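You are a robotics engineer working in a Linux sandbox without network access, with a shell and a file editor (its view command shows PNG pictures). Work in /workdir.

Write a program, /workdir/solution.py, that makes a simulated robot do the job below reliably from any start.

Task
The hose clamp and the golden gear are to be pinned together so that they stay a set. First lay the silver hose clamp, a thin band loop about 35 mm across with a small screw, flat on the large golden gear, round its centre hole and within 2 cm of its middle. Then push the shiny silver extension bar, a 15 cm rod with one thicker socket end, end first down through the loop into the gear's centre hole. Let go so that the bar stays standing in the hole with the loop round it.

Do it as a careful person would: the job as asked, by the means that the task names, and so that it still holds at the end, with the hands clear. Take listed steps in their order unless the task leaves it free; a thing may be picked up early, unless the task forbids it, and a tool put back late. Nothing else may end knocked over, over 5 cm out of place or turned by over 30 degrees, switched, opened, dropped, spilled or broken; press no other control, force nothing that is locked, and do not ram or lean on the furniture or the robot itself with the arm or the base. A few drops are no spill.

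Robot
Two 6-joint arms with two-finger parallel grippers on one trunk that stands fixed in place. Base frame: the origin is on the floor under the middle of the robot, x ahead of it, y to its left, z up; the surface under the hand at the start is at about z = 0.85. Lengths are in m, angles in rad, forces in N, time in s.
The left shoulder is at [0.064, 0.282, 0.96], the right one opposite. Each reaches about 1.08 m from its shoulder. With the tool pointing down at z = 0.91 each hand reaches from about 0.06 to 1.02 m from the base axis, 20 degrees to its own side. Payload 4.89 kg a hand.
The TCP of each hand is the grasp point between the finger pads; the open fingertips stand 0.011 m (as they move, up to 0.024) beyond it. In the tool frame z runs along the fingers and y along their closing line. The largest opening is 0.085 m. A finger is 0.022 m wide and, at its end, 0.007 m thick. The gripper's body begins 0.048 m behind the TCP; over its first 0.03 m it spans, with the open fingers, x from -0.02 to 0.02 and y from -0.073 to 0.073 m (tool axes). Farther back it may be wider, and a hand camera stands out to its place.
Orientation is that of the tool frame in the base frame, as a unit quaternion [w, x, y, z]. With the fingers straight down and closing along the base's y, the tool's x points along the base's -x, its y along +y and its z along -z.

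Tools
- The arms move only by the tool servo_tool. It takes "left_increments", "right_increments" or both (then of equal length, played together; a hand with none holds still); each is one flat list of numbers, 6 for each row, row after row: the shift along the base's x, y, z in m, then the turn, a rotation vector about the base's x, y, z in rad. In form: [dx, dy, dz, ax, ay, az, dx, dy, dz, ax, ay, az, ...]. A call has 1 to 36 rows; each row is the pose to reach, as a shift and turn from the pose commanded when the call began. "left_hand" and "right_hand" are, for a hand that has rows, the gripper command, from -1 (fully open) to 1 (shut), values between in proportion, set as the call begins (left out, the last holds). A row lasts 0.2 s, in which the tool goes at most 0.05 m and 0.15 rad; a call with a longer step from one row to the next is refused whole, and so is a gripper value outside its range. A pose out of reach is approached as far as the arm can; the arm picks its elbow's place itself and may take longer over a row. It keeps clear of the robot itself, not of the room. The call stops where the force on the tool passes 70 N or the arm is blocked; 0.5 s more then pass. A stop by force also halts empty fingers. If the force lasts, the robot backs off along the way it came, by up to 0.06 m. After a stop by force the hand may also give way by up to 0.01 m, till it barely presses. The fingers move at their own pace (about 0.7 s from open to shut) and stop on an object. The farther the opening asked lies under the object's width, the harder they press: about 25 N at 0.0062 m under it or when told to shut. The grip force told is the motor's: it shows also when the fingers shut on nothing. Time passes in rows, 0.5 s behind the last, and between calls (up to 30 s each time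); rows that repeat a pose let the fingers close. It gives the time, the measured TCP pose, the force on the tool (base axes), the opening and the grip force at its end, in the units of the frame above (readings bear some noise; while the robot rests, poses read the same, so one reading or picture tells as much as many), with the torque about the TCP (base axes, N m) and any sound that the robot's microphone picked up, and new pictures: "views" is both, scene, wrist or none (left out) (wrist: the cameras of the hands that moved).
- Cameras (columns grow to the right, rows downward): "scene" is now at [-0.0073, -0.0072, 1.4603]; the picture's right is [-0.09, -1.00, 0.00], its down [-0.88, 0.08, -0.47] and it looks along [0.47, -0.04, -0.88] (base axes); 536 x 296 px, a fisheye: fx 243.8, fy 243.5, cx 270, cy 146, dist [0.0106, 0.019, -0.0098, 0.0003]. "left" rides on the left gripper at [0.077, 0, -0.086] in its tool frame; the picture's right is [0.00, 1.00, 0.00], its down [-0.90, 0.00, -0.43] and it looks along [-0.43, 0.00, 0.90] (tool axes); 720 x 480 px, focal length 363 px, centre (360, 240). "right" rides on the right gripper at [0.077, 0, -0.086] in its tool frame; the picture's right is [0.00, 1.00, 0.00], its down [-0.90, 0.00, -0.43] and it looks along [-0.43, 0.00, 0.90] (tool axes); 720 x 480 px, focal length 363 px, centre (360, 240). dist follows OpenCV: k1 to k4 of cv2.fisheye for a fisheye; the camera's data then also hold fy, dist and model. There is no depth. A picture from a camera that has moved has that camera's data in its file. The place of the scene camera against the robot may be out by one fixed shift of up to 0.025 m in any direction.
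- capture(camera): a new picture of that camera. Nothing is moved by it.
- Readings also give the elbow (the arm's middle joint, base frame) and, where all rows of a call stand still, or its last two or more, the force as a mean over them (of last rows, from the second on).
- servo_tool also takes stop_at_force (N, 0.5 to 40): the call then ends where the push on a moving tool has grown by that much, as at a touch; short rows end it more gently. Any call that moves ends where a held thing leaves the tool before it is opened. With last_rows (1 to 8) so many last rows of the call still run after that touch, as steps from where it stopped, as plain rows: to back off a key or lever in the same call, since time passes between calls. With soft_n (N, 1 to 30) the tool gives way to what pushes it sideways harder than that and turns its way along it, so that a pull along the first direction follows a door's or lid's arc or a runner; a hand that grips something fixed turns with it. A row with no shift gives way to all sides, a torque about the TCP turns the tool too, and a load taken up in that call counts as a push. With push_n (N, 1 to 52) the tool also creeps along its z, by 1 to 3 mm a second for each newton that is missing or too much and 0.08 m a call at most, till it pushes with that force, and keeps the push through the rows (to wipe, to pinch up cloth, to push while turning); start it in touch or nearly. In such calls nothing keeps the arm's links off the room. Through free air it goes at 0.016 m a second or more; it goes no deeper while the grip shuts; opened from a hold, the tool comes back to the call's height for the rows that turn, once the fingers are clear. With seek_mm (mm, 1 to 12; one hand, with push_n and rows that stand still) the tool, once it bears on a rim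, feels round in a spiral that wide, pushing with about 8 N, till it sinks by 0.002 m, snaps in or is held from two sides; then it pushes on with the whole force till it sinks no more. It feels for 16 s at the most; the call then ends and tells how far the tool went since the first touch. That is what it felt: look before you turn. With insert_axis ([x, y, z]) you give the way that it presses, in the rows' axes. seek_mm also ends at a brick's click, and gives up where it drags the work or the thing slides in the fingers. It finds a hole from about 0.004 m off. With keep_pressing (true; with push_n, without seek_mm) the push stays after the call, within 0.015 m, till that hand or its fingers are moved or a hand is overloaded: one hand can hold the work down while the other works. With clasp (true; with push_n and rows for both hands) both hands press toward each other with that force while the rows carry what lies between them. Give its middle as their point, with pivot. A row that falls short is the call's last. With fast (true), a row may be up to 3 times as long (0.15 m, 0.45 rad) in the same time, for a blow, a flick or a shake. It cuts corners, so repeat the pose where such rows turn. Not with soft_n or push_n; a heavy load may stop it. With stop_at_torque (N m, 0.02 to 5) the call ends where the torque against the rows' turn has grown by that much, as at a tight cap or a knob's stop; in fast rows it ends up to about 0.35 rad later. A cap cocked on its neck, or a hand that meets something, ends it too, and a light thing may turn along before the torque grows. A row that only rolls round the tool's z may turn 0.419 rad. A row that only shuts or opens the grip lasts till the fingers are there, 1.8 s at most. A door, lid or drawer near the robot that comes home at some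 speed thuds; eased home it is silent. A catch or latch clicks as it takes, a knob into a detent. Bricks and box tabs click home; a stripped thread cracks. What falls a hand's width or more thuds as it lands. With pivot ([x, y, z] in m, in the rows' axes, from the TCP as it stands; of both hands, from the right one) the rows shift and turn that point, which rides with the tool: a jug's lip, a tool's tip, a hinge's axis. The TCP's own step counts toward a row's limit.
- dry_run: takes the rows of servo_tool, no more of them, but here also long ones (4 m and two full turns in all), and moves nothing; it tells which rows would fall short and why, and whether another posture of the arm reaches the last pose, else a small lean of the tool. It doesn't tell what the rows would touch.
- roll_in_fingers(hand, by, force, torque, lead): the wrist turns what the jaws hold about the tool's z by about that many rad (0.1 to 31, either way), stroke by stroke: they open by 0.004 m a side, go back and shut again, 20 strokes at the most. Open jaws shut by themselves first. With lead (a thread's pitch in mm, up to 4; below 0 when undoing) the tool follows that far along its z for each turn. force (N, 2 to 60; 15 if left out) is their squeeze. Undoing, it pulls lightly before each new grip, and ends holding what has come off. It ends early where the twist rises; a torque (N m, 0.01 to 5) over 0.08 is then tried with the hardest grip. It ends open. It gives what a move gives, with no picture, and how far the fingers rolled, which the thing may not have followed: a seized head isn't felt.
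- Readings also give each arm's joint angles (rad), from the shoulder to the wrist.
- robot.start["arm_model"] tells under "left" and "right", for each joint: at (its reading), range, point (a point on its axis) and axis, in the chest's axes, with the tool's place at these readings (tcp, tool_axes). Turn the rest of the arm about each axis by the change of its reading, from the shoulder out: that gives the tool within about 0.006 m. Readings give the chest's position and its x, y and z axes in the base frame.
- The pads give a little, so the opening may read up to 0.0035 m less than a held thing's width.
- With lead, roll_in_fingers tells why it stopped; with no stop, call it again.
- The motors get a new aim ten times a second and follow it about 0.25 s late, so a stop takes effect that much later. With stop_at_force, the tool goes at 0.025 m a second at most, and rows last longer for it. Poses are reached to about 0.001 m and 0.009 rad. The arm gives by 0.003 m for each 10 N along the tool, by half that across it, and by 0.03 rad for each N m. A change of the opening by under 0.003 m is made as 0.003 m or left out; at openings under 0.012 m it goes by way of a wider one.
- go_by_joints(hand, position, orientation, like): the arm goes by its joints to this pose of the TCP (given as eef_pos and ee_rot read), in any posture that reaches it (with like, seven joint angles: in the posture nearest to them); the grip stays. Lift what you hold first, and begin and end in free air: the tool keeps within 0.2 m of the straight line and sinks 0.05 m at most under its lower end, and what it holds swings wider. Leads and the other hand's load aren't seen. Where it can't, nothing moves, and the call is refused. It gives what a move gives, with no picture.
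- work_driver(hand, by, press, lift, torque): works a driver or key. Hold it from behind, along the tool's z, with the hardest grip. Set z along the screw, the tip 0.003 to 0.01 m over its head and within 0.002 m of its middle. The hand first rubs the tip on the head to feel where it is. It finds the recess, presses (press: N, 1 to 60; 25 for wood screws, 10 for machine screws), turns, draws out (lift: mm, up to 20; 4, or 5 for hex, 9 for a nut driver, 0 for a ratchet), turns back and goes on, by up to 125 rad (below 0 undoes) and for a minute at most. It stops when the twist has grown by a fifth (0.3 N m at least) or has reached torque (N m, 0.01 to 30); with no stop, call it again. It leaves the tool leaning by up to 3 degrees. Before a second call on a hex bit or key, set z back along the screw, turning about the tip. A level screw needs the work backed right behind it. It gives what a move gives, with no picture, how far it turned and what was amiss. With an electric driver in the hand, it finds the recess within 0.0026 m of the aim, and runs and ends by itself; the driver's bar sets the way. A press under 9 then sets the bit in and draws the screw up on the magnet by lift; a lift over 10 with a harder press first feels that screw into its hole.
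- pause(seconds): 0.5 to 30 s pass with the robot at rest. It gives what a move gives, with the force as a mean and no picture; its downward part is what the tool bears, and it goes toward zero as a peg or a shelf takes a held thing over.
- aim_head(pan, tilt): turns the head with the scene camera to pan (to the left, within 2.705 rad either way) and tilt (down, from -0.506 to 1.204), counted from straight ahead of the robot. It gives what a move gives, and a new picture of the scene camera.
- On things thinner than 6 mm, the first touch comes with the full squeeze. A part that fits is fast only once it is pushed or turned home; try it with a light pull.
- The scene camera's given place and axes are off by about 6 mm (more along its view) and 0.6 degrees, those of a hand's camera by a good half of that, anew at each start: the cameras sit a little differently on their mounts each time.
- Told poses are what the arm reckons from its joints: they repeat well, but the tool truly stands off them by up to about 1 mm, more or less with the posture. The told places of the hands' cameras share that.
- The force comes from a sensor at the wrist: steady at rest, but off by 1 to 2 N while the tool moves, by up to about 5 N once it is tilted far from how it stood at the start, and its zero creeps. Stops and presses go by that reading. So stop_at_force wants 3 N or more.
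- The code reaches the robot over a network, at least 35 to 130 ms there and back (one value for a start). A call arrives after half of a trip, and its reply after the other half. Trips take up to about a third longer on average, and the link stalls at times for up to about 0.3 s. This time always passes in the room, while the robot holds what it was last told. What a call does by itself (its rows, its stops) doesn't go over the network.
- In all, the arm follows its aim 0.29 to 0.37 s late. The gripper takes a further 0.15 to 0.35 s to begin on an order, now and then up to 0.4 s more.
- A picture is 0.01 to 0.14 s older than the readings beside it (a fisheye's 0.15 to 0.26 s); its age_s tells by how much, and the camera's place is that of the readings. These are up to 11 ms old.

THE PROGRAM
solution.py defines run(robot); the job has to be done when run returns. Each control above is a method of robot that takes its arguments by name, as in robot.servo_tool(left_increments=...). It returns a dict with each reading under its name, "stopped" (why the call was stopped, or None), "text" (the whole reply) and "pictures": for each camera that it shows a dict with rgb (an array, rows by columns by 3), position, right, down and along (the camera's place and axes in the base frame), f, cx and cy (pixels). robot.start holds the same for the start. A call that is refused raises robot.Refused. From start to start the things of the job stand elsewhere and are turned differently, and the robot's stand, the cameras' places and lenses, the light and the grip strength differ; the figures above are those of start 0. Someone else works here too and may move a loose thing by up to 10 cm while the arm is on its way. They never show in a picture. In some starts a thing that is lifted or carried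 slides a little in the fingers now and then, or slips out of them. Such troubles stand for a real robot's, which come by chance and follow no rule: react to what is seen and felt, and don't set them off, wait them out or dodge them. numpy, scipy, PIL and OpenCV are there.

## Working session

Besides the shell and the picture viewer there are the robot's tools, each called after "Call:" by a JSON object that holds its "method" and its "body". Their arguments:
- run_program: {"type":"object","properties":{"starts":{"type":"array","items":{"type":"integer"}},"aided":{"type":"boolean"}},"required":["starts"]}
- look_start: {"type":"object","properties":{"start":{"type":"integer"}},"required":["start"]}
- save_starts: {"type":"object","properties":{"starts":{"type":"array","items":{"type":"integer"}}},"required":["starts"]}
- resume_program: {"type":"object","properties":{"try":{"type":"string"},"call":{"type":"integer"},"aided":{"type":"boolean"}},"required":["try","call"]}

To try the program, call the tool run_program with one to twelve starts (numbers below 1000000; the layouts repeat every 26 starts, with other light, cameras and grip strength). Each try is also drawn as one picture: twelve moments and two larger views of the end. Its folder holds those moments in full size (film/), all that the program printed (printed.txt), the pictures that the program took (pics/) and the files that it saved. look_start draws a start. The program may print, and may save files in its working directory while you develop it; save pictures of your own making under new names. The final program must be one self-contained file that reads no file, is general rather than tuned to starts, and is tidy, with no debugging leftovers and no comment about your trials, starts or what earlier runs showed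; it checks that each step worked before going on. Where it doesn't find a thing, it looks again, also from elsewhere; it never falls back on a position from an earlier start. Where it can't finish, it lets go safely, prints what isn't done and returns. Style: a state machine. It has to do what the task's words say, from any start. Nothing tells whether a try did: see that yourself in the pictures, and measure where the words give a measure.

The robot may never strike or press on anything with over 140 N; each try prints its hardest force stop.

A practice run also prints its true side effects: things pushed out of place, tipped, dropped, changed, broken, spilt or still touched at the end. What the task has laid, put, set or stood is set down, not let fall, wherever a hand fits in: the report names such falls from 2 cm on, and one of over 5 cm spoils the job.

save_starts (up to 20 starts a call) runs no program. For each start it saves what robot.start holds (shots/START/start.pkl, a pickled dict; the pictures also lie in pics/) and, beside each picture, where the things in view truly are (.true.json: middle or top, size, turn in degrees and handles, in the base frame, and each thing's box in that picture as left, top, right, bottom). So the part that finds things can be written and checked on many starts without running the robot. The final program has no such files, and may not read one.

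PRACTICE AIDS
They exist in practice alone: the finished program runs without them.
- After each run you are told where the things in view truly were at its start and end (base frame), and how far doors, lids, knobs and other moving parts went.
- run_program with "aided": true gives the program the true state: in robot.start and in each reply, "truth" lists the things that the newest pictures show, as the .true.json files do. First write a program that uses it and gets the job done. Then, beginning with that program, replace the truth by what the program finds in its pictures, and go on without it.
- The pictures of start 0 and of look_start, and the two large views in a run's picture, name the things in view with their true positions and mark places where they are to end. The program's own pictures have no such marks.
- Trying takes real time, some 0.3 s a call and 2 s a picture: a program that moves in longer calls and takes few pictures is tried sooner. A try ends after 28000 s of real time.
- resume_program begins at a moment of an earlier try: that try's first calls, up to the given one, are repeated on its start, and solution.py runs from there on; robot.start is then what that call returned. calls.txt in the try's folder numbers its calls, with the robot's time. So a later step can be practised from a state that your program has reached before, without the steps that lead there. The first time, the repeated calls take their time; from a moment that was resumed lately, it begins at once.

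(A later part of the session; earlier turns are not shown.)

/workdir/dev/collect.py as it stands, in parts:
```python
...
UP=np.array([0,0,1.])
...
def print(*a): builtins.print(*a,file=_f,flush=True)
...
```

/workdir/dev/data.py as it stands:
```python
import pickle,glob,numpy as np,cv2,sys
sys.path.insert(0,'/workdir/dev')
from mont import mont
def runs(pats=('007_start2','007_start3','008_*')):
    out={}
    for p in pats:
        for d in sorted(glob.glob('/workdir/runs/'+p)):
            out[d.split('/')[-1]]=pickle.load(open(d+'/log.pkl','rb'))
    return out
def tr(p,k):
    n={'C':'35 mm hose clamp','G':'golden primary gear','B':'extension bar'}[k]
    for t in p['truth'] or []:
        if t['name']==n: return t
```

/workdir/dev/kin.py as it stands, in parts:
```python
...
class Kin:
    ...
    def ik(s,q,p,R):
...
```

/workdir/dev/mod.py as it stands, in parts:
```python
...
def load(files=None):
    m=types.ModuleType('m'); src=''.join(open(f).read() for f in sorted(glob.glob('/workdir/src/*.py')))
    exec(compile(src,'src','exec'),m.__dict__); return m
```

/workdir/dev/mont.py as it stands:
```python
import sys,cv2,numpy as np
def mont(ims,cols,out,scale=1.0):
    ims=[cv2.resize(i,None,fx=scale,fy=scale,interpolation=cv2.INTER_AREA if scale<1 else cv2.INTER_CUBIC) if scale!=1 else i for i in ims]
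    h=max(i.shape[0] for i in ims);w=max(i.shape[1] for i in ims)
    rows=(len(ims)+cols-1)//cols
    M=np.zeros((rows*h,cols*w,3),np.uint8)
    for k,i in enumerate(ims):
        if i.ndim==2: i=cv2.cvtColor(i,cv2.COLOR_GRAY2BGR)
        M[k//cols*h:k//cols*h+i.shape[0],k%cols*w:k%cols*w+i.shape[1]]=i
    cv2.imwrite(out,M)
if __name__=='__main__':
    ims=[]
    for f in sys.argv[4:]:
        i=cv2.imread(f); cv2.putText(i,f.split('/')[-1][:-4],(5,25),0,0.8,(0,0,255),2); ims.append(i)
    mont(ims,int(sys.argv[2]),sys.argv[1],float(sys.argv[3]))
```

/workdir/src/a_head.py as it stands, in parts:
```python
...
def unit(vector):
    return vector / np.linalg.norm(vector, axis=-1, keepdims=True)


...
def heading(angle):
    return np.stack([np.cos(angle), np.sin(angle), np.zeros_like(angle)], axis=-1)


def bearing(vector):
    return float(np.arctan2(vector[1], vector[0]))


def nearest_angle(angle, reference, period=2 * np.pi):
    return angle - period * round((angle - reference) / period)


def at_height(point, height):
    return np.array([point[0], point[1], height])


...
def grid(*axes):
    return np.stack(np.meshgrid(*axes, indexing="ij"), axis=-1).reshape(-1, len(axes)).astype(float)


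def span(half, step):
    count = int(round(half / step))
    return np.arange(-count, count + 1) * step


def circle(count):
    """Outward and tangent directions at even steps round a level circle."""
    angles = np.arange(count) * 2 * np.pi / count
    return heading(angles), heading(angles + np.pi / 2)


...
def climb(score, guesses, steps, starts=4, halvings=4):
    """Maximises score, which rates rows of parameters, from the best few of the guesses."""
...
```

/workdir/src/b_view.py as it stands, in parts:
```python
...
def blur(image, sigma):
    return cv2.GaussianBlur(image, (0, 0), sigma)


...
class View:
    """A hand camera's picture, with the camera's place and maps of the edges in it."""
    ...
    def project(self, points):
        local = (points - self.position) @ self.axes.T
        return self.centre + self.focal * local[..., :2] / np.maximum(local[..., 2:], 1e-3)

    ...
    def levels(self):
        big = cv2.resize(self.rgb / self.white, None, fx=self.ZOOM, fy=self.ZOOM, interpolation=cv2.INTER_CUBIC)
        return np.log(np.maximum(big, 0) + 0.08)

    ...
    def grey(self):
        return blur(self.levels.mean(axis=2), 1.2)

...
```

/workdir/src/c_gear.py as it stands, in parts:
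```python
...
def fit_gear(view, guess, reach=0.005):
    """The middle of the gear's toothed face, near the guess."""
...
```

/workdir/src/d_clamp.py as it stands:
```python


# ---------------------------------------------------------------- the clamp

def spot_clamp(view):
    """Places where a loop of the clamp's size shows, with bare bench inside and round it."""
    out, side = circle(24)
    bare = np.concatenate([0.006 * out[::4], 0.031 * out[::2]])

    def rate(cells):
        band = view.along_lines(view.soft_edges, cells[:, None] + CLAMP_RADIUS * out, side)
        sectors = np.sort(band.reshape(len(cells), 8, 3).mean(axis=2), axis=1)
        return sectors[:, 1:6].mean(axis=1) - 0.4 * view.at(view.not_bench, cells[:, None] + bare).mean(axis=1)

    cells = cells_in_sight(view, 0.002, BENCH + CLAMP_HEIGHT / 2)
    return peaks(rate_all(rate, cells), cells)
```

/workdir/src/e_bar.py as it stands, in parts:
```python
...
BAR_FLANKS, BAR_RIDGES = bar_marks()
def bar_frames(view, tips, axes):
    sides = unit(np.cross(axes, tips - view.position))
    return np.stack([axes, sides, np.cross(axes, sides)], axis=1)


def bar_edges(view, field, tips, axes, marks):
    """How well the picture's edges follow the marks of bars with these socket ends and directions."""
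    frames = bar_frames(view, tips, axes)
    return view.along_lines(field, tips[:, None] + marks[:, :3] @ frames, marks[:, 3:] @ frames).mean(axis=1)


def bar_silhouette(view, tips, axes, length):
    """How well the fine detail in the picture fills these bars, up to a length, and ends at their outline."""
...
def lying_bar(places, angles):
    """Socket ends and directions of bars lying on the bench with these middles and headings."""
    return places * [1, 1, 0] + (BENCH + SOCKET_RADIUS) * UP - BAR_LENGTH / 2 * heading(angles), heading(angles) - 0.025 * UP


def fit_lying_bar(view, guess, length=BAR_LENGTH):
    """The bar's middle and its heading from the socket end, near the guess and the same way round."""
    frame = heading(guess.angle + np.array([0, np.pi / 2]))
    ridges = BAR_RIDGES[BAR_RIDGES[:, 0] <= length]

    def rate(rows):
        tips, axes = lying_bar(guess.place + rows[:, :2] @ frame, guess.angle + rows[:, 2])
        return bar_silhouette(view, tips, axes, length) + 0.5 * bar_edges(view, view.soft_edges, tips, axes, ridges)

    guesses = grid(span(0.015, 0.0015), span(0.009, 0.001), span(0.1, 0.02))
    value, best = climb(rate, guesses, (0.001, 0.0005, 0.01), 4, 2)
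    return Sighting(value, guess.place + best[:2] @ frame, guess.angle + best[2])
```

View /tmp/a.png

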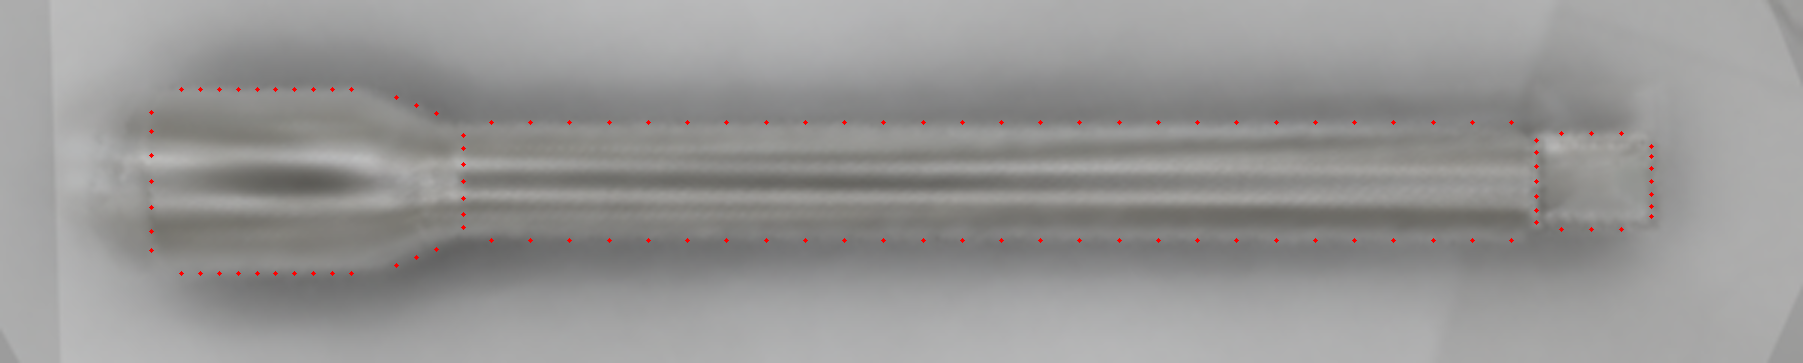

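```bash
cd /workdir && cat > dev/t_bar2.py <<'E'
import sys,time,json; sys.path.insert(0,'/workdir/dev')
from data import *; import mod; m=mod.load()
for n,L in runs().items():
    s=n[4:].ljust(8)
    for p in L:
        if p['tag'] in('bar','prebar'):
            v=m.View(p); t=tr(p,'B'); a=np.radians(t['yaw']); s+=f" | {p['tag']}"
            ln=0.15 if p['tag']=='bar' else 0.10
            for k in(0,1):
                if k and ln<0.15: continue
                f=m.fit_lying_bar(v,m.Sighting(0,np.array(t['centre']),a+k*np.pi),ln)
                T,A=m.lying_bar(f.place[None],np.array([f.angle])); e=(f.place-t['centre'])*1000
                s+=f"  [{f.score:.2f} sil {m.bar_silhouette(v,T,A,ln)[0]:.2f} sock {m.bar_silhouette(v,T,A,0.03)[0]:.2f} rid "+' '.join('%.2f'%m.bar_edges(v,v.soft_edges,T,A,m.BAR_RIDGES[7*j:7*j+7])[0] for j in range(4 if ln>0.1 else 2))+']'
                if k==0: s+=f" e={e@m.heading(a):.1f},{e@m.heading(a+np.pi/2):.1f},{np.degrees(f.angle-a):.1f}"
    print(s)
E
python dev/t_bar2.py
```

```text
start2   | bar  [0.61 sil 0.59 sock 0.42 rid 0.20 -0.18 -0.09 0.22] e=-1.0,1.4,0.3  [0.40 sil 0.50 sock 0.33 rid -0.19 -0.28 -0.31 0.01] | prebar  [0.70 sil 0.70 sock 0.73 rid 0.07 -0.06] e=-0.2,1.7,0.6
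start3   | bar  [0.54 sil 0.50 sock 0.32 rid -0.15 -0.23 0.31 0.32] e=1.3,-1.5,-0.9  [0.39 sil 0.43 sock 0.31 rid 0.10 -0.26 -0.23 0.07] | prebar  [0.56 sil 0.52 sock 0.43 rid 0.24 -0.07] e=4.7,3.1,-0.1
start1   | bar  [0.45 sil 0.48 sock 0.50 rid 0.03 -0.13 -0.20 0.09] e=1.8,0.4,2.4  [0.41 sil 0.42 sock 0.38 rid 0.17 -0.28 -0.20 0.21] | prebar  [0.54 sil 0.57 sock 0.60 rid 0.04 -0.16] e=-1.5,5.9,-2.7
start11  | bar  [0.54 sil 0.52 sock 0.62 rid 0.05 -0.15 0.04 0.15] e=2.0,1.7,1.4  [0.44 sil 0.50 sock 0.43 rid 0.05 -0.33 -0.25 0.07] | prebar  [0.62 sil 0.65 sock 0.56 rid 0.13 -0.23] e=-3.5,2.7,-0.6
start12  | bar  [0.72 sil 0.71 sock 0.80 rid 0.03 -0.08 0.07 0.09] e=-2.5,-1.0,-0.1  [0.47 sil 0.51 sock 0.37 rid 0.02 -0.23 -0.22 0.09] | prebar  [0.77 sil 0.78 sock 0.80 rid 0.10 -0.12] e=-2.2,-0.9,0.0
start13  | bar  [0.56 sil 0.52 sock 0.68 rid 0.07 -0.23 0.07 0.38] e=2.2,-2.5,0.0  [0.38 sil 0.42 sock 0.31 rid 0.11 -0.30 -0.30 0.13] | prebar  [0.69 sil 0.67 sock 0.65 rid 0.17 -0.12] e=0.7,2.3,-0.3 | prebar  [0.72 sil 0.68 sock 0.70 rid 0.26 -0.11] e=0.8,3.4,1.0 | prebar  [0.77 sil 0.72 sock 0.69 rid 0.29 -0.10] e=0.7,3.7,1.3
start4   | bar  [0.58 sil 0.60 sock 0.42 rid -0.26 -0.23 -0.00 0.38] e=2.0,-3.0,0.1  [0.42 sil 0.50 sock 0.36 rid -0.09 -0.36 -0.22 0.05] | prebar  [0.60 sil 0.63 sock 0.61 rid 0.05 -0.15] e=1.0,3.1,1.7
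start5   | bar  [0.54 sil 0.51 sock 0.36 rid 0.07 -0.25 0.10 0.27] e=1.5,0.6,-0.3  [0.37 sil 0.44 sock 0.25 rid -0.09 -0.27 -0.24 0.04] | prebar  [0.55 sil 0.56 sock 0.55 rid 0.03 -0.08] e=-2.0,1.0,0.4
start6   | bar  [0.64 sil 0.65 sock 0.51 rid 0.10 -0.28 0.05 0.06] e=-0.7,-2.0,0.3  [0.43 sil 0.46 sock 0.30 rid 0.09 -0.28 -0.15 0.11] | prebar  [0.76 sil 0.78 sock 0.72 rid 0.12 -0.20] e=-4.5,1.5,0.9 | prebar  [0.73 sil 0.76 sock 0.73 rid 0.03 -0.12] e=-4.0,2.2,0.7
start7   | bar  [0.67 sil 0.64 sock 0.50 rid 0.03 -0.20 0.16 0.21] e=1.0,2.2,-0.1  [0.46 sil 0.53 sock 0.37 rid -0.13 -0.21 -0.25 0.02] | prebar  [0.75 sil 0.78 sock 0.72 rid 0.02 -0.12] e=0.0,-1.1,1.1
start8   | bar  [0.64 sil 0.63 sock 0.59 rid 0.06 0.04 -0.07 0.07] e=-2.0,1.0,0.6  [0.46 sil 0.49 sock 0.40 rid 0.07 -0.24 -0.28 0.19] | prebar  [0.75 sil 0.71 sock 0.66 rid 0.14 0.05] e=-3.3,1.2,0.1
```

```bash
cd /workdir && python - <<'E'
s=open('src/e_bar.py').read()
s=s[:s.index('def fit_lying_bar')]+'''def fit_lying_bar(view, guess, length=BAR_LENGTH):
    """The bar's middle and its heading from the socket end, near the guess and the same way round."""
    frame = heading(guess.angle + np.array([0, np.pi / 2]))

    def rate(rows):
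        return bar_silhouette(view, *lying_bar(guess.place + rows[:, :2] @ frame, guess.angle + rows[:, 2]), length)

    guesses = grid(span(0.015, 0.0015), span(0.009, 0.001), span(0.1, 0.02))
    value, best = climb(rate, guesses, (0.001, 0.0005, 0.01), 4, 2)
    return Sighting(value, guess.place + best[:2] @ frame, guess.angle + best[2])


def socket_surplus(view, bar):
    """By how much the end taken for the socket looks wider than the other end."""
    along, across = heading(bar.angle), heading(bar.angle + np.pi / 2)
    patch = span(0.008, 0.001)[:, None, None] * along + span(0.015, 0.0005)[:, None] * across
    widths = [np.median(view.at(view.detail, at_height(bar.place, BENCH + SOCKET_RADIUS) + end * along + patch).sum(axis=1))
              for end in (-0.064, 0.064)]
    return (widths[0] - widths[1]) * 0.0005
'''
open('src/e_bar.py','w').write(s)
E
cat > dev/t_bar2.py <<'E'
import sys,time,json; sys.path.insert(0,'/workdir/dev')
from data import *; import mod; m=mod.load()
for n,L in runs().items():
    s=n[4:].ljust(8)
    for p in L:
        if p['tag'] in('bar','prebar','bar0') or (p['tag']=='survey' and p['side']=='right'):
            v=m.View(p); t=tr(p,'B'); a=np.radians(t['yaw']); s+=f" | {p['tag']}"
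            ln={'prebar':0.1,'bar0':0.04}.get(p['tag'],0.15)
            for k in(0,1):
                if k and ln<0.15: continue
                f=m.fit_lying_bar(v,m.Sighting(0,np.array(t['centre']),a+k*np.pi),ln)
                e=(f.place-t['centre'])*1000
                s+=f" {f.score:.2f}"+(f"({m.socket_surplus(v,f)*1000:.0f})" if ln>0.1 else '')
                if k==0: s+=f" e={e@m.heading(a):.1f},{e@m.heading(a+np.pi/2):.1f},{np.degrees(f.angle-a):.1f}"
    print(s)
E
python dev/t_bar2.py
```

```text
start2   | survey 0.61(4) e=0.0,0.4,-0.1 0.50(-1) | bar 0.60(4) e=-0.5,1.4,0.3 0.50(-2) | prebar 0.71 e=0.3,1.7,0.6 | bar0 0.66 e=0.0,0.7,0.3
start3   | survey 0.46(3) e=-8.0,-4.6,0.9 0.42(-2) | bar 0.51(5) e=3.0,-1.8,-0.9 0.43(-4) | prebar 0.56 e=3.3,4.2,1.3 | bar0 0.40 e=1.8,6.9,-1.9
start1   | survey 0.51(1) e=2.5,-2.5,-0.3 0.44(0) | bar 0.48(-3) e=1.5,0.4,2.4 0.43(2) | prebar 0.57 e=-1.5,5.9,-2.7 | bar0 0.50 e=-4.0,0.4,-5.2
start11  | survey 0.47(7) e=4.0,1.9,-2.0 0.47(-6) | bar 0.54(1) e=2.0,2.8,2.1 0.50(-0) | prebar 0.65 e=-3.2,2.7,-0.6 | bar0 0.49 e=-2.5,3.4,2.7
start12  | survey 0.62(7) e=-1.7,1.0,-0.3 0.48(-7) | bar 0.71(6) e=-2.3,-1.0,-0.3 0.51(-5) | prebar 0.78 e=-2.2,-0.9,0.0 | bar0 0.72 e=-1.8,-2.0,-0.9
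start13  | survey 0.47(6) e=3.2,-2.5,0.3 0.39(-5) | bar 0.53(3) e=3.5,-1.7,0.6 0.42(-2) | prebar 0.70 e=1.8,2.5,-0.7 | bar0 0.85 e=0.5,2.4,1.0 | prebar 0.70 e=1.8,3.4,1.0 | bar0 0.72 e=1.2,3.5,2.0 | prebar 0.74 e=1.7,3.9,1.3 | bar0 0.67 e=1.3,4.7,2.6
start4   | survey 0.52(-2) e=-2.3,-3.3,-0.1 0.39(2) | bar 0.61(1) e=2.5,-3.0,0.1 0.51(-1) | prebar 0.64 e=0.5,3.1,1.7 | bar0 0.52 e=-2.3,7.6,6.4
start5   | survey 0.48(5) e=0.2,-1.6,-1.0 0.42(-5) | bar 0.55(5) e=3.8,0.7,-0.1 0.46(-3) | prebar 0.57 e=-3.0,1.0,0.3 | bar0 0.49 e=-4.0,1.0,0.9
start6   | survey 0.59(5) e=-1.7,-1.1,0.4 0.43(-5) | bar 0.68(5) e=1.3,-2.2,0.1 0.46(-4) | prebar 0.78 e=-4.3,1.5,1.0 | bar0 0.51 e=9.7,-7.3,-5.7 | prebar 0.76 e=-4.2,1.5,0.0 | bar0 0.71 e=-5.0,1.2,0.0
start7   | survey 0.58(6) e=5.8,4.8,0.6 0.47(-5) | bar 0.68(7) e=3.7,2.3,-0.1 0.54(-2) | prebar 0.78 e=-0.5,-1.3,1.1 | bar0 0.64 e=-1.3,-0.1,1.3
start8   | survey 0.48(4) e=-1.0,2.1,-0.4 0.40(-4) | bar 0.63(4) e=-1.7,0.9,0.4 0.51(-2) | prebar 0.71 e=-3.5,1.3,0.0 | bar0 0.63 e=-4.0,3.0,1.3
```

```bash
cd /workdir && python - <<'E'
s=open('src/e_bar.py').read()
s=s[:s.index('def socket_surplus')]+'''def socket_evidence(view, bar):
    """Positive where the socket's neck and the square drive's step break the streaks along the bar
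    at the ends where they are taken to be; negative where the bar lies the other way round."""
    distances = np.arange(0, BAR_LENGTH + 1e-6, 0.0005)
    patch = (at_height(bar.place, BENCH + 0.012) + (distances - BAR_LENGTH / 2)[:, None, None] * heading(bar.angle)
             + span(0.005, 0.0005)[:, None] * heading(bar.angle + np.pi / 2))
    change = (np.gradient(blur(view.at(view.grey, patch), 1.5), axis=0) ** 2).mean(axis=1)
    windows = [np.abs(distances - middle) < half for middle, half in ((0.028, 0.007), (0.1385, 0.004))]
    return np.array([np.log(change[window].mean() / change[window[::-1]].mean()) for window in windows])
'''
open('src/e_bar.py','w').write(s)
s=open('dev/t_bar2.py').read().replace('({m.socket_surplus(v,f)*1000:.0f})','{m.socket_evidence(v,f).round(1)}').replace("('bar','prebar','bar0')","('bar',)");open('dev/t_bar2.py','w').write(s)
E
python dev/t_bar2.py
```

```text
start2   | survey 0.61[1.9 3.7] e=0.0,0.4,-0.1 0.50[-2.   1.8] | bar 0.60[2.4 1.9] e=-0.5,1.4,0.3 0.50[-2.  -2.3]
start3   | survey 0.46[ 4.4 -1.2] e=-8.0,-4.6,0.9 0.42[-3.5  2.8] | bar 0.51[2.  1.2] e=3.0,-1.8,-0.9 0.43[-2.8  1.3]
start1   | survey 0.51[1.7 2. ] e=2.5,-2.5,-0.3 0.44[-0.9  0.6] | bar 0.48[2.8 1.2] e=1.5,0.4,2.4 0.43[-3.7 -1.3]
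start11  | survey 0.47[1.5 2. ] e=4.0,1.9,-2.0 0.47[-1.9 -1.6] | bar 0.54[2.9 2. ] e=2.0,2.8,2.1 0.50[-3.1 -2.3]
start12  | survey 0.62[1.2 1.5] e=-1.7,1.0,-0.3 0.48[-2.  -0.7] | bar 0.71[ 2.  -0.2] e=-2.3,-1.0,-0.3 0.51[-2.8  0.8]
start13  | survey 0.47[0.9 2.2] e=3.2,-2.5,0.3 0.39[-0.8 -2.3] | bar 0.53[3.4 1.8] e=3.5,-1.7,0.6 0.42[-2.9 -1.2]
start4   | survey 0.52[2.2 2. ] e=-2.3,-3.3,-0.1 0.39[ 2.4 -1.7] | bar 0.61[2.3 1. ] e=2.5,-3.0,0.1 0.51[-2.8  0.2]
start5   | survey 0.48[1.9 3. ] e=0.2,-1.6,-1.0 0.42[-2.2 -3.4] | bar 0.55[3.1 2.2] e=3.8,0.7,-0.1 0.46[-3.2 -2.2]
start6   | survey 0.59[2.9 0.5] e=-1.7,-1.1,0.4 0.43[-2.7 -0.6] | bar 0.68[3.2 2.7] e=1.3,-2.2,0.1 0.46[-3.1 -0.3]
start7   | survey 0.58[1.7 1.6] e=5.8,4.8,0.6 0.47[-1.5 -1.2] | bar 0.68[2.1 0.2] e=3.7,2.3,-0.1 0.54[-1.8  1.1]
start8   | survey 0.48[3.6 0.9] e=-1.0,2.1,-0.4 0.40[-3.9 -0.8] | bar 0.63[5.  0.2] e=-1.7,0.9,0.4 0.51[-4.1 -0.5]
```

```bash
cd /workdir && python - <<'E'
s=open('src/e_bar.py').read()
s=s[:s.index('def socket_evidence')]+'''def socket_evidence(view, bar):
    """Positive where the socket's neck breaks the streaks along the bar at the end taken for the
    socket; negative where the bar lies the other way round."""
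    distances = span(BAR_LENGTH / 2, 0.0005)
    patch = (at_height(bar.place, BENCH + 0.012) + distances[:, None, None] * heading(bar.angle)
             + span(0.005, 0.0005)[:, None] * heading(bar.angle + np.pi / 2))
    change = (np.gradient(blur(view.at(view.grey, patch), 1.5), axis=0) ** 2).mean(axis=1) + 1e-8
    neck = np.abs(distances + BAR_LENGTH / 2 - 0.028) < 0.007
    return float(np.log(change[neck].mean() / change[neck[::-1]].mean()))
'''
open('src/e_bar.py','w').write(s)
E
cat >> src/d_clamp.py <<'E'


def screw_bearing(view, image, centre):
    """The direction from the loop's middle in which a patch like the screw stands out in the image."""
    out, side = circle(72)
    offsets = grid((0.0205, 0.022, 0.0235), span(0.006, 0.002))
    found = view.at(image, centre + offsets[:, :1] * out[:, None] + offsets[:, 1:] * side[:, None]).mean(axis=1)
    return bearing(out[np.argmax(found)]), float(found.max() - np.median(found))


def fit_clamp_on_bench(view, guess):
    """The middle of the loop, near the guess, and the direction of its screw."""
    out, side = circle(48)
    middle = at_height(guess, BENCH + CLAMP_HEIGHT * 0.6)

    def rate(rows):
        centres = (middle + rows)[:, None]
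        inside, band, outside = (view.at(view.detail, centres + (CLAMP_RADIUS + shift) * out) for shift in (-0.0045, 0, 0.0045))
        return (band - (inside + outside) / 2).mean(axis=1)

    value, best = climb(rate, grid(span(0.008, 0.001), span(0.008, 0.001), [0]), (0.0005, 0.0005, 0), 2, 2)
    angle, contrast = screw_bearing(view, view.detail, middle + best)
    return Sighting(min(value, contrast), at_height(middle + best, BENCH), angle), value, contrast


def fit_clamp_on_gear(view, gear):
    """Like the fit on the bench; against the gold the loop's rim and screw show as bright and grey."""
    out, side = circle(48)
    silver = blur(view.levels[..., 2], 1.0)
    rim = at_height(gear, HUB_TOP + CLAMP_HEIGHT)

    def rate(rows):
        centres = (rim + rows)[:, None]
        inside, band, outside = (view.at(silver, centres + (CLAMP_RADIUS + shift) * out) for shift in (-0.0015, 0, 0.0015))
        return np.clip((band - np.maximum(inside, outside)) / 0.2, -0.3, 1).mean(axis=1)

    value, best = climb(rate, grid(span(0.04, 0.0006), span(0.04, 0.0006), [0]), (0.0003, 0.0003, 0), 4, 2)
    angle, contrast = screw_bearing(view, np.clip(silver - view.gold, -2.5, -0.8), rim + best)
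    return Sighting(value, at_height(rim + best, HUB_TOP), angle), value, contrast
E
cat > dev/t_clamp.py <<'E'
import sys,time,json; sys.path.insert(0,'/workdir/dev')
from data import *; import mod; m=mod.load()
for n,L in runs().items():
    s=n[4:].ljust(8); G=np.r_[tr(L[2],'G')['centre'][:2],0.869]
    for p in L:
        t=tr(p,'C'); v=m.View(p)
        if t: a=np.radians(t['yaw']); c=np.array(t['centre'])-0.0033*m.heading(a)
        if p['tag'] in('clamp','preclamp'):
            f,v1,v2=m.fit_clamp_on_bench(v,c); e=(f.place-c)*1000
            s+=f" | {p['tag']} {v1:.2f} {v2:.2f} e={e[0]:.1f},{e[1]:.1f},{np.degrees(m.nearest_angle(f.angle-a,0)):.0f}"
        if p['tag'] in('gear','on','sideready','sideend'):
            g=m.fit_gear(v,G,0.01); v.position+=G-g.place
            f,v1,v2=m.fit_clamp_on_gear(v,G); e=(f.place-c)*1000
            s+=f" | {p['tag']} {v1:.2f}"+(f" {v2:.2f} e={e[0]:.1f},{e[1]:.1f},{np.degrees(m.nearest_angle(f.angle-a,0)):.0f}" if p['tag']!='gear' else '')
    print(s)
E
python dev/t_clamp.py
```

```text
start2   | gear 0.34 | clamp 0.73 0.89 e=-1.4,1.9,5 | preclamp 0.63 0.78 e=0.0,1.0,5 | on 0.89 0.72 e=0.1,-0.3,0 | sideready 0.77 0.72 e=0.1,-0.3,-75 | sideend 0.72 0.79 e=0.2,-0.3,35
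start3   | gear 0.16 | clamp 0.66 0.73 e=2.0,0.8,10 | preclamp 0.52 0.78 e=3.0,0.0,-5 | on 0.89 0.75 e=0.2,-0.8,10 | sideready 0.73 0.66 e=0.0,-0.6,125 | sideend 0.66 0.97 e=0.1,-0.6,25
start1   | gear 0.37 | clamp 0.74 0.77 e=-1.9,2.1,12 | preclamp 0.65 0.88 e=-1.2,0.8,12 | on 0.90 0.68 e=-0.5,0.5,12 | sideready 0.88 0.90 e=-0.5,0.9,2 | sideend 0.35 0.79 e=0.2,-0.3,128
start11  | gear 0.13 | clamp 0.68 0.67 e=-0.1,3.9,11 | preclamp 0.59 0.67 e=-0.2,4.2,1 | on 0.86 1.19 e=0.5,0.1,11 | sideready 0.77 0.57 e=0.3,0.2,16 | sideend 0.65 0.74 e=0.2,0.3,-39
start12  | gear 0.19 | clamp 0.66 0.64 e=3.0,-1.1,15 | preclamp 0.59 0.52 e=-1.0,0.9,10 | on 1.00 1.11 e=0.7,-0.0,11 | sideready 0.95 0.85 e=0.3,0.2,16 | sideend 0.81 0.81 e=0.4,0.1,-89
start13  | gear 0.32 | clamp 0.73 0.83 e=3.2,0.3,15 | preclamp 0.74 0.85 e=2.2,2.6,5 | on 0.92 0.96 e=0.3,0.3,10 | sideready 0.93 0.79 e=0.2,0.2,15 | sideend 0.52 0.91 e=1.0,-1.1,-63
start4   | gear 0.15 | clamp 0.71 0.88 e=-0.6,3.0,12 | preclamp 0.67 0.84 e=0.4,2.9,2 | on 0.86 0.60 e=0.3,-0.1,6 | sideready 0.86 0.48 e=-0.1,0.3,16 | sideend 0.73 0.55 e=-0.3,0.3,-34
start5   | gear 0.13 | clamp 0.68 0.75 e=-1.4,2.4,12 | preclamp 0.57 0.55 e=0.2,0.7,17 | on 0.92 1.21 e=1.1,-0.0,11 | sideready 0.84 0.69 e=0.1,0.2,16 | sideend 0.72 0.56 e=0.3,-0.1,16
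start6   | gear 0.17 | clamp 0.71 0.77 e=3.0,-2.9,12 | preclamp 0.54 0.73 e=4.8,1.7,7 | on 0.90 0.92 e=-0.0,0.2,11 | sideready 0.94 0.54 e=-0.7,0.5,11 | sideend 0.75 0.74 e=-0.9,0.5,81
start7   | gear 0.31 | clamp 0.65 0.88 e=-2.5,0.9,-2 | preclamp 0.63 0.85 e=0.5,1.1,3 | on 0.91 0.80 e=0.1,-0.1,12 | sideready 0.83 0.84 e=-0.4,0.1,7 | sideend 0.71 0.83 e=-0.3,-0.2,112
start8   | gear 0.33 | clamp 0.70 0.90 e=-0.9,0.2,0 | preclamp 0.66 0.83 e=-0.8,1.4,10 | on 0.90 0.72 e=0.4,0.2,10 | sideready 0.92 1.01 e=0.0,0.4,0 | sideend 0.75 0.79 e=0.3,0.3,0
```

```bash
cd /workdir && cat dev/lib1.py | head -0; cat > solution.py <<'E'
import numpy as np, time
from scipy.spatial.transform import Rotation as Rot
DOWN=np.array([[-1,0,0],[0,1,0],[0,0,-1.]])
def turn(v): return Rot.from_rotvec(v).as_matrix()
def attitude(yaw,tilt): return turn([0,0,yaw])@turn([0,-tilt,0])@DOWN
def run(robot):
    p0=np.array(robot.start['right_eef_pos'])
    def dr(poses):
        rows=[np.r_[np.array(p)-p0,Rot.from_matrix(attitude(y,t)@DOWN.T).as_rotvec()] for p,y,t in poses]
        t0=time.time()
        try:
            r=robot.dry_run(right_increments=[float(v) for v in np.ravel(rows)])
            print({k:v for k,v in r.items() if k!='pictures'},round(time.time()-t0,2))
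        except robot.Refused as e: print('REFUSED',e)
    dr([([0.6,-0.2,0.95],0,0)])
    dr([([0.6,-0.2,0.95],0,0),([0.85,-0.1,0.88],0.3,-0.6),([0.6,-0.2,0.95],0,0)])
    dr([([0.6,-0.2,0.95],0.5,0.5),([0.42,-0.2,0.95],0.6,0.96),([0.35,-0.2,0.95],0.6,0.96)])
    dr([([0.6,-0.3,0.95],y,-0.6) for y in np.arange(0.5,4.6,0.5)])
    dr([([0.6,-0.3,0.95],-y,-0.6) for y in np.arange(0.5,4.6,0.5)])
    dr([([0.6,0.28,1.09],0,0)])
E
```

```text
(no output)
```

Call:
{"method": "run_program", "body": {"starts": [0], "aided": true}}

```text
start 0: the program ran to its end; ended at 1 s after 6 calls; force stops 0; side effects: none; picture: runs/009_start0/film.png
truly, at the start (base frame, m): 35 mm hose clamp middle [0.568, -0.075, 0.854], turned -85.0 degrees; golden primary gear middle [0.545, 0.067, 0.86], turned 151.0 degrees; extension bar middle [0.656, 0.009, 0.859], turned -89.0 degrees; M10 x 105 head bolt middle [0.904, -0.076, 0.86], turned -129.0 degrees; black wire connector middle [0.903, -0.057, 0.858], turned -141.0 degrees; M10 x 105 head bolt middle [0.922, -0.209, 0.86], turned -77.0 degrees; M10 x 105 head bolt middle [0.929, -0.163, 0.86], turned -77.0 degrees; M6 x 22 flange bolt middle [0.94, -0.123, 0.857], turned -153.0 degrees; M6 x 51 flange bolt middle [0.944, -0.159, 0.857], turned -63.0 degrees; M5 x 15 flange bolt middle [0.946, -0.238, 0.857], turned -178.0 degrees
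truly, at the end (base frame, m): 35 mm hose clamp middle [0.568, -0.075, 0.854], turned -85.0 degrees; golden primary gear middle [0.545, 0.067, 0.86], turned 151.0 degrees; extension bar middle [0.656, 0.009, 0.859], turned -89.0 degrees; M10 x 105 head bolt middle [0.904, -0.076, 0.86], turned -129.0 degrees; black wire connector middle [0.903, -0.057, 0.858], turned -141.0 degrees; M10 x 105 head bolt middle [0.922, -0.209, 0.86], turned -77.0 degrees; M10 x 105 head bolt middle [0.929, -0.163, 0.86], turned -77.0 degrees; M6 x 22 flange bolt middle [0.94, -0.123, 0.857], turned -153.0 degrees; M6 x 51 flange bolt middle [0.944, -0.159, 0.857], turned -63.0 degrees; M5 x 15 flange bolt middle [0.946, -0.238, 0.857], turned -178.0 degrees
}, {'name': 'M6 x 22 flange bolt', 'centre': [0.94, -0.123, 0.857], 'size': [0.028, 0.012, 0.012], 'yaw': -153.0, 'tilt': 53, 'foot_top_z': [0.847, 0.868]}, {'name': 'M6 x 51 flange bolt', 'centre': [0.944, -0.159, 0.857], 'size': [0.057, 0.012, 0.012], 'yaw': -63.0, 'tilt': 72, 'foot_top_z': [0.848, 0.866]}, {'name': 'M5 x 15 flange bolt', 'centre': [0.946, -0.238, 0.857], 'size': [0.02, 0.01, 0.01], 'yaw': -178.0, 'tilt': 55, 'foot_top_z': [0.848, 0.865]}]} 0.33
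{'stopped': None, 'text': 'right hand would fall short: row 1 (row 1: the arm would meet the other arm; short by 0.061 m and 0.0 rad; no clear posture reaches the last pose from here; it does with the tool turned by [0.524, 0.0, 0.0] rad about the base axes)', 'right hand would fall short': 'row 1 (row 1: the arm would meet the other arm; short by 0.061 m and 0.0 rad; no clear posture reaches the last pose from here; it does with the tool turned by [0.524, 0.0, 0.0] rad about the base axes)', 'truth': [{'name': '35 mm hose clamp', 'centre': [0.568, -0.075, 0.854], 'size': [0.041, 0.034, 0.008], 'yaw': -85.0, 'tilt': 0, 'foot_top_z': [0.85, 0.858]}, {'name': 'golden primary gear', 'centre': [0.545, 0.067, 0.86], 'size': [0.093, 0.09, 0.021], 'yaw': 151.0, 'tilt': 0, 'foot_top_z': [0.85, 0.871]}, {'name': 'extension bar', 'centre': [0.656, 0.009, 0.859], 'size': [0.15, 0.018, 0.019], 'yaw': -89.0, 'tilt': 0, 'foot_top_z': [0.85, 0.869]}, {'name': 'M10 x 105 head bolt', 'centre': [0.904, -0.076, 0.86], 'size': [0.117, 0.019, 0.019], 'yaw': -129.0, 'tilt': 30, 'foot_top_z': [0.845, 0.875]}, {'name': 'black wire connector', 'centre': [0.903, -0.057, 0.858], 'size': [0.026, 0.012, 0.009], 'yaw': -141.0, 'tilt': 90, 'foot_top_z': [0.852, 0.864]}, {'name': 'M10 x 105 head bolt', 'centre': [0.922, -0.209, 0.86], 'size': [0.119, 0.019, 0.019], 'yaw': -77.0, 'tilt': 2, 'foot_top_z': [0.848, 0.872]}, {'name': 'M10 x 105 head bolt', 'centre': [0.929, -0.163, 0.86], 'size': [0.117, 0.019, 0.019], 'yaw': -77.0, 'tilt': 18, 'foot_top_z': [0.845, 0.875]}, {'name': 'M6 x 22 flange bolt', 'centre': [0.94, -0.123, 0.857], 'size': [0.028, 0.012, 0.012], 'yaw': -153.0, 'tilt': 53, 'foot_top_z': [0.847, 0.868]}, {'name': 'M6 x 51 flange bolt', 'centre': [0.944, -0.159, 0.857], 'size': [0.057,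 0.012, 0.012], 'yaw': -63.0, 'tilt': 72, 'foot_top_z': [0.848, 0.866]}, {'name': 'M5 x 15 flange bolt', 'centre': [0.946, -0.238, 0.857], 'size': [0.02, 0.01, 0.01], 'yaw': -178.0, 'tilt': 55, 'foot_top_z': [0.848, 0.865]}]} 0.33
```

```bash
cd /workdir && sed "s/, 'truth'.*//; s/, 'right hand would fall short'.*//" runs/009_start0/printed.txt
```

```text
{'stopped': None, 'text': 'every row is in reach', 'every row is in reach': ''
{'stopped': None, 'text': 'right hand would fall short: row 2, 3 (row 2: joint 3 at its end (1 is at the shoulder); short by 0.068 m and 0.157 rad; another posture of the arm reaches the last pose)'
{'stopped': None, 'text': "right hand would fall short: row 2, 3 (row 2: the arm would meet the robot's body; short by 0.018 m and 0.052 rad; another posture of the arm reaches the last pose)"
{'stopped': None, 'text': 'every row is in reach', 'every row is in reach': ''
{'stopped': None, 'text': 'every row is in reach', 'every row is in reach': ''
{'stopped': None, 'text': 'right hand would fall short: row 1 (row 1: the arm would meet the other arm; short by 0.061 m and 0.0 rad; no clear posture reaches the last pose from here; it does with the tool turned by [0.524, 0.0, 0.0] rad about the base axes)'
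```

```bash
cd /workdir && python - <<'E'
import pickle,numpy as np,sys
sys.path.insert(0,'dev')
st=pickle.load(open('shots/0/start.pkl','rb'))
print(st['arm_model']['right']['range'],st['arm_model']['right']['at'])
from kin import *
k=Kin(st,'right')
for sg in(1,-1):
  q=k.at
  for y in np.arange(0,4.6,0.5):
    q=k.ik(q,np.array([0.6,-0.3,0.95]),attitude(sg*y,-0.6)); print(sg*y,q.round(2))
E
grep -h "SHORT" runs/*/trace.txt | cut -c1-400 | head; cat runs/009_start0/calls.txt | cut -c1-300
```

```text
[[-2.96706, 2.96706], [-1.65806, 1.95477], [0.0, 0.0], [0.03491, 2.86234], [-1.15192, 4.76475], [-2.96706, 2.96706], [-3.05433, 3.05433]] [0.21433, 0.15987, 0.0, 1.48615, 1.64532, 1.56975, 0.2138]
0.0 [-0.02  0.54  1.34  1.28  1.58 -0.02]
0.5 [ 0.08  0.53  1.36  1.33  1.8  -0.36]
1.0 [ 0.16  0.46  1.5   1.53  2.   -0.74]
1.5 [ 0.21  0.36  1.71  1.88  2.14 -1.23]
2.0 [ 0.22  0.27  1.95  2.35  2.16 -1.83]
2.5 [ 0.15  0.19  2.14  2.78  1.99 -2.44]
3.0 [ 0.01  0.13  2.26  2.99  1.66 -3.01]
3.5 [-0.15  0.1   2.29  2.92  1.29 -3.58]
4.0 [-0.26  0.1   2.2   2.59  1.04 -4.19]
4.5 [-0.29  0.17  2.01  2.12  0.97 -4.81]
-0.0 [-0.02  0.54  1.34  1.28  1.58 -0.02]
-0.5 [-0.12  0.48  1.44  1.35  1.36  0.32]
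-1.0 [-0.21  0.37  1.63  1.55  1.16  0.69]
-1.5 [-0.28  0.24  1.87  1.88  1.01  1.16]
-2.0 [-0.29  0.13  2.1   2.33  0.98  1.74]
-2.5 [-0.23  0.09  2.25  2.76  1.13  2.37]
-3.0 [-0.08  0.11  2.29  2.98  1.44  2.95]
-3.5 [0.08 0.16 2.22 2.93 1.81 3.51]
-4.0 [0.19 0.22 2.06 2.61 2.08 4.1 ]
-4.5 [0.22 0.3  1.85 2.14 2.17 4.73]
SHORT d (1 is at the shoulder); short by 0.02 m and 0.0 rad)
SHORT as far as the arm can: row 15 (row 15: the arm would meet the robot's body; short by 0.009 m and 0.087 rad)
1 0.1 s dry_run
2 0.2 s dry_run
3 0.3 s dry_run
4 0.4 s dry_run
5 0.5 s dry_run
6 0.6 s dry_run
```

```bash
cd /workdir && cat >> src/e_bar.py <<'E'


def fit_upright_bar(front, side, middle, axis, forward, reach, lean):
    """The socket end and the direction of a bar near the vertical, from the view of the hand that holds
    it and a view from the side. The guess is a point of its axis at the grip and its direction."""
    marks = np.concatenate([BAR_FLANKS, BAR_RIDGES, BAR_RIDGES])
    lower, upper = marks[marks[:, 0] < 0.045], marks[marks[:, 0] > 0.09]
    frame = np.array([forward, np.cross(UP, forward), UP])

    def pose(rows):
        axes = unit(axis + rows[:, 3:] @ frame[:2])
        return middle + rows[:, :3] @ frame - GRIP_DISTANCE * axes, axes

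    def parts(field, rows):
        return [bar_edges(view, getattr(view, field), *pose(rows), part) for view, part in ((front, lower), (side, lower), (side, upper))]

    guesses = grid(span(reach / 2, 0.001), [0], span(reach, 0.002), span(lean, 0.015), [0])
    _, rough = climb(lambda rows: sum(parts("soft_edges", rows)), guesses, (0.0006, 0.0006, 0.001, 0.008, 0.008), 5, 1)
    _, best = climb(lambda rows: sum(parts("edges", rows)), rough[None], (0.0003, 0.0003, 0.0005, 0.004, 0.004), 1, 2)
    tips, axes = pose(best[None])
    return np.array(parts("edges", best[None]))[:, 0], tips[0], axes[0]
GRIP_DISTANCE = 0.065
E
cat > dev/t_up.py <<'E'
import sys,time,json; sys.path.insert(0,'/workdir/dev')
from data import *; import mod; m=mod.load()
def draw(v,tip,ax,half=0.05):
    im=cv2.resize(v.rgb[:,:,::-1].astype(np.uint8),None,fx=3,fy=3,interpolation=cv2.INTER_CUBIC)
    fr=m.bar_frames(v,tip[None],ax[None])[0]
    for q in v.project(tip+np.r_[m.BAR_FLANKS,m.BAR_RIDGES][:,:3]@fr)*3: cv2.circle(im,(int(q[0]),int(q[1])),1,(0,0,255),-1)
    c=(v.project(tip)*3).astype(int); return im[max(c[1]-80,0):max(c[1]-80,0)+820,c[0]-110:c[0]+110]
if __name__=='__main__':
  ims=[]
  for n,L in runs().items():
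    s=n[4:].ljust(8); G=np.r_[tr(L[2],'G')['centre'][:2],0.869]; T={p['tag']:p for p in L}
    if 'side18' not in T or n.endswith('11'): continue
    for h in('18',):
        a,b=T['bar'+h],T['side'+h]; V=[m.View(a),m.View(b)]
        for v in V: g=m.fit_gear(v,G,0.01); v.position+=G-g.place
        t=tr(b,'B'); fw=m.unit(a['R'][:,2]*[1,1,0]); t0=time.time()
        mid=a['p']+a['R']@[0.047,0,0.055]+0.065*m.UP
        sc,tip,ax=m.fit_upright_bar(*V,mid,m.UP,fw,0.016,0.15); fr=np.array([fw,np.cross(m.UP,fw),m.UP])
        print(s,sc.round(2),(fr@(tip+0.075*ax-t['centre'])*1000).round(1),np.degrees(fr@ax)[:2].round(1),t['tilt'],(fr@(tip-G)*1000).round(1),round(time.time()-t0,1))
        ims+=[draw(v,tip,ax) for v in V]
  mont(ims,10,'/tmp/a.png',0.9)
E
python dev/t_up.py
```

```text
start2   [0.34 0.14 0.23] [ 0.4  1.1 -2.4] [-8.2  1.1] 90 [11.2 -0.4 17.4] 0.2
start3   [0.43 0.13 0.22] [ 5.2  0.4 -2. ] [-1.7 -0.1] 90 [ 8.8  0.8 16.1] 0.2
start1   [0.19 0.32 0.18] [-3.8 -0.5  0.6] [-1.7  1.4] 92 [ 0.3 -0.1 19.7] 0.2
start12  [0.19 0.28 0.38] [ 2.1 -1.2 -1.3] [ 1.6 -1.5] 90 [ 0.7  1.5 16.8] 0.2
start13  [0.22 0.18 0.29] [ 1.8  0.8 -0.4] [6.4 1.6] 87 [-6.6 -1.3 19.1] 0.2
start4   [0.51 0.17 0.19] [ 8.9  0.9 -3.3] [2.3 0.6] 90 [ 5.  -0.5 16.8] 0.2
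start5   [0.3  0.13 0.24] [ 3.  -1.  -1.8] [ 0.7 -0.7] 90 [ 0.7  0.1 18.2] 0.2
start6   [0.46 0.13 0.18] [ 8.7  1.3 -2.5] [3.1 0.7] 90 [ 4.6  0.3 17.6] 0.2
start7   [0.13 0.29 0.27] [ 2.2 -2.5 -1.6] [ 1.5 -2. ] 90 [ 0.3  0.1 18.4] 0.2
start8   [0.43 0.15 0.23] [ 2.4  0.6 -5.3] [-7.2  0.8] 90 [14.6 -0.1 11.3] 0.2
```

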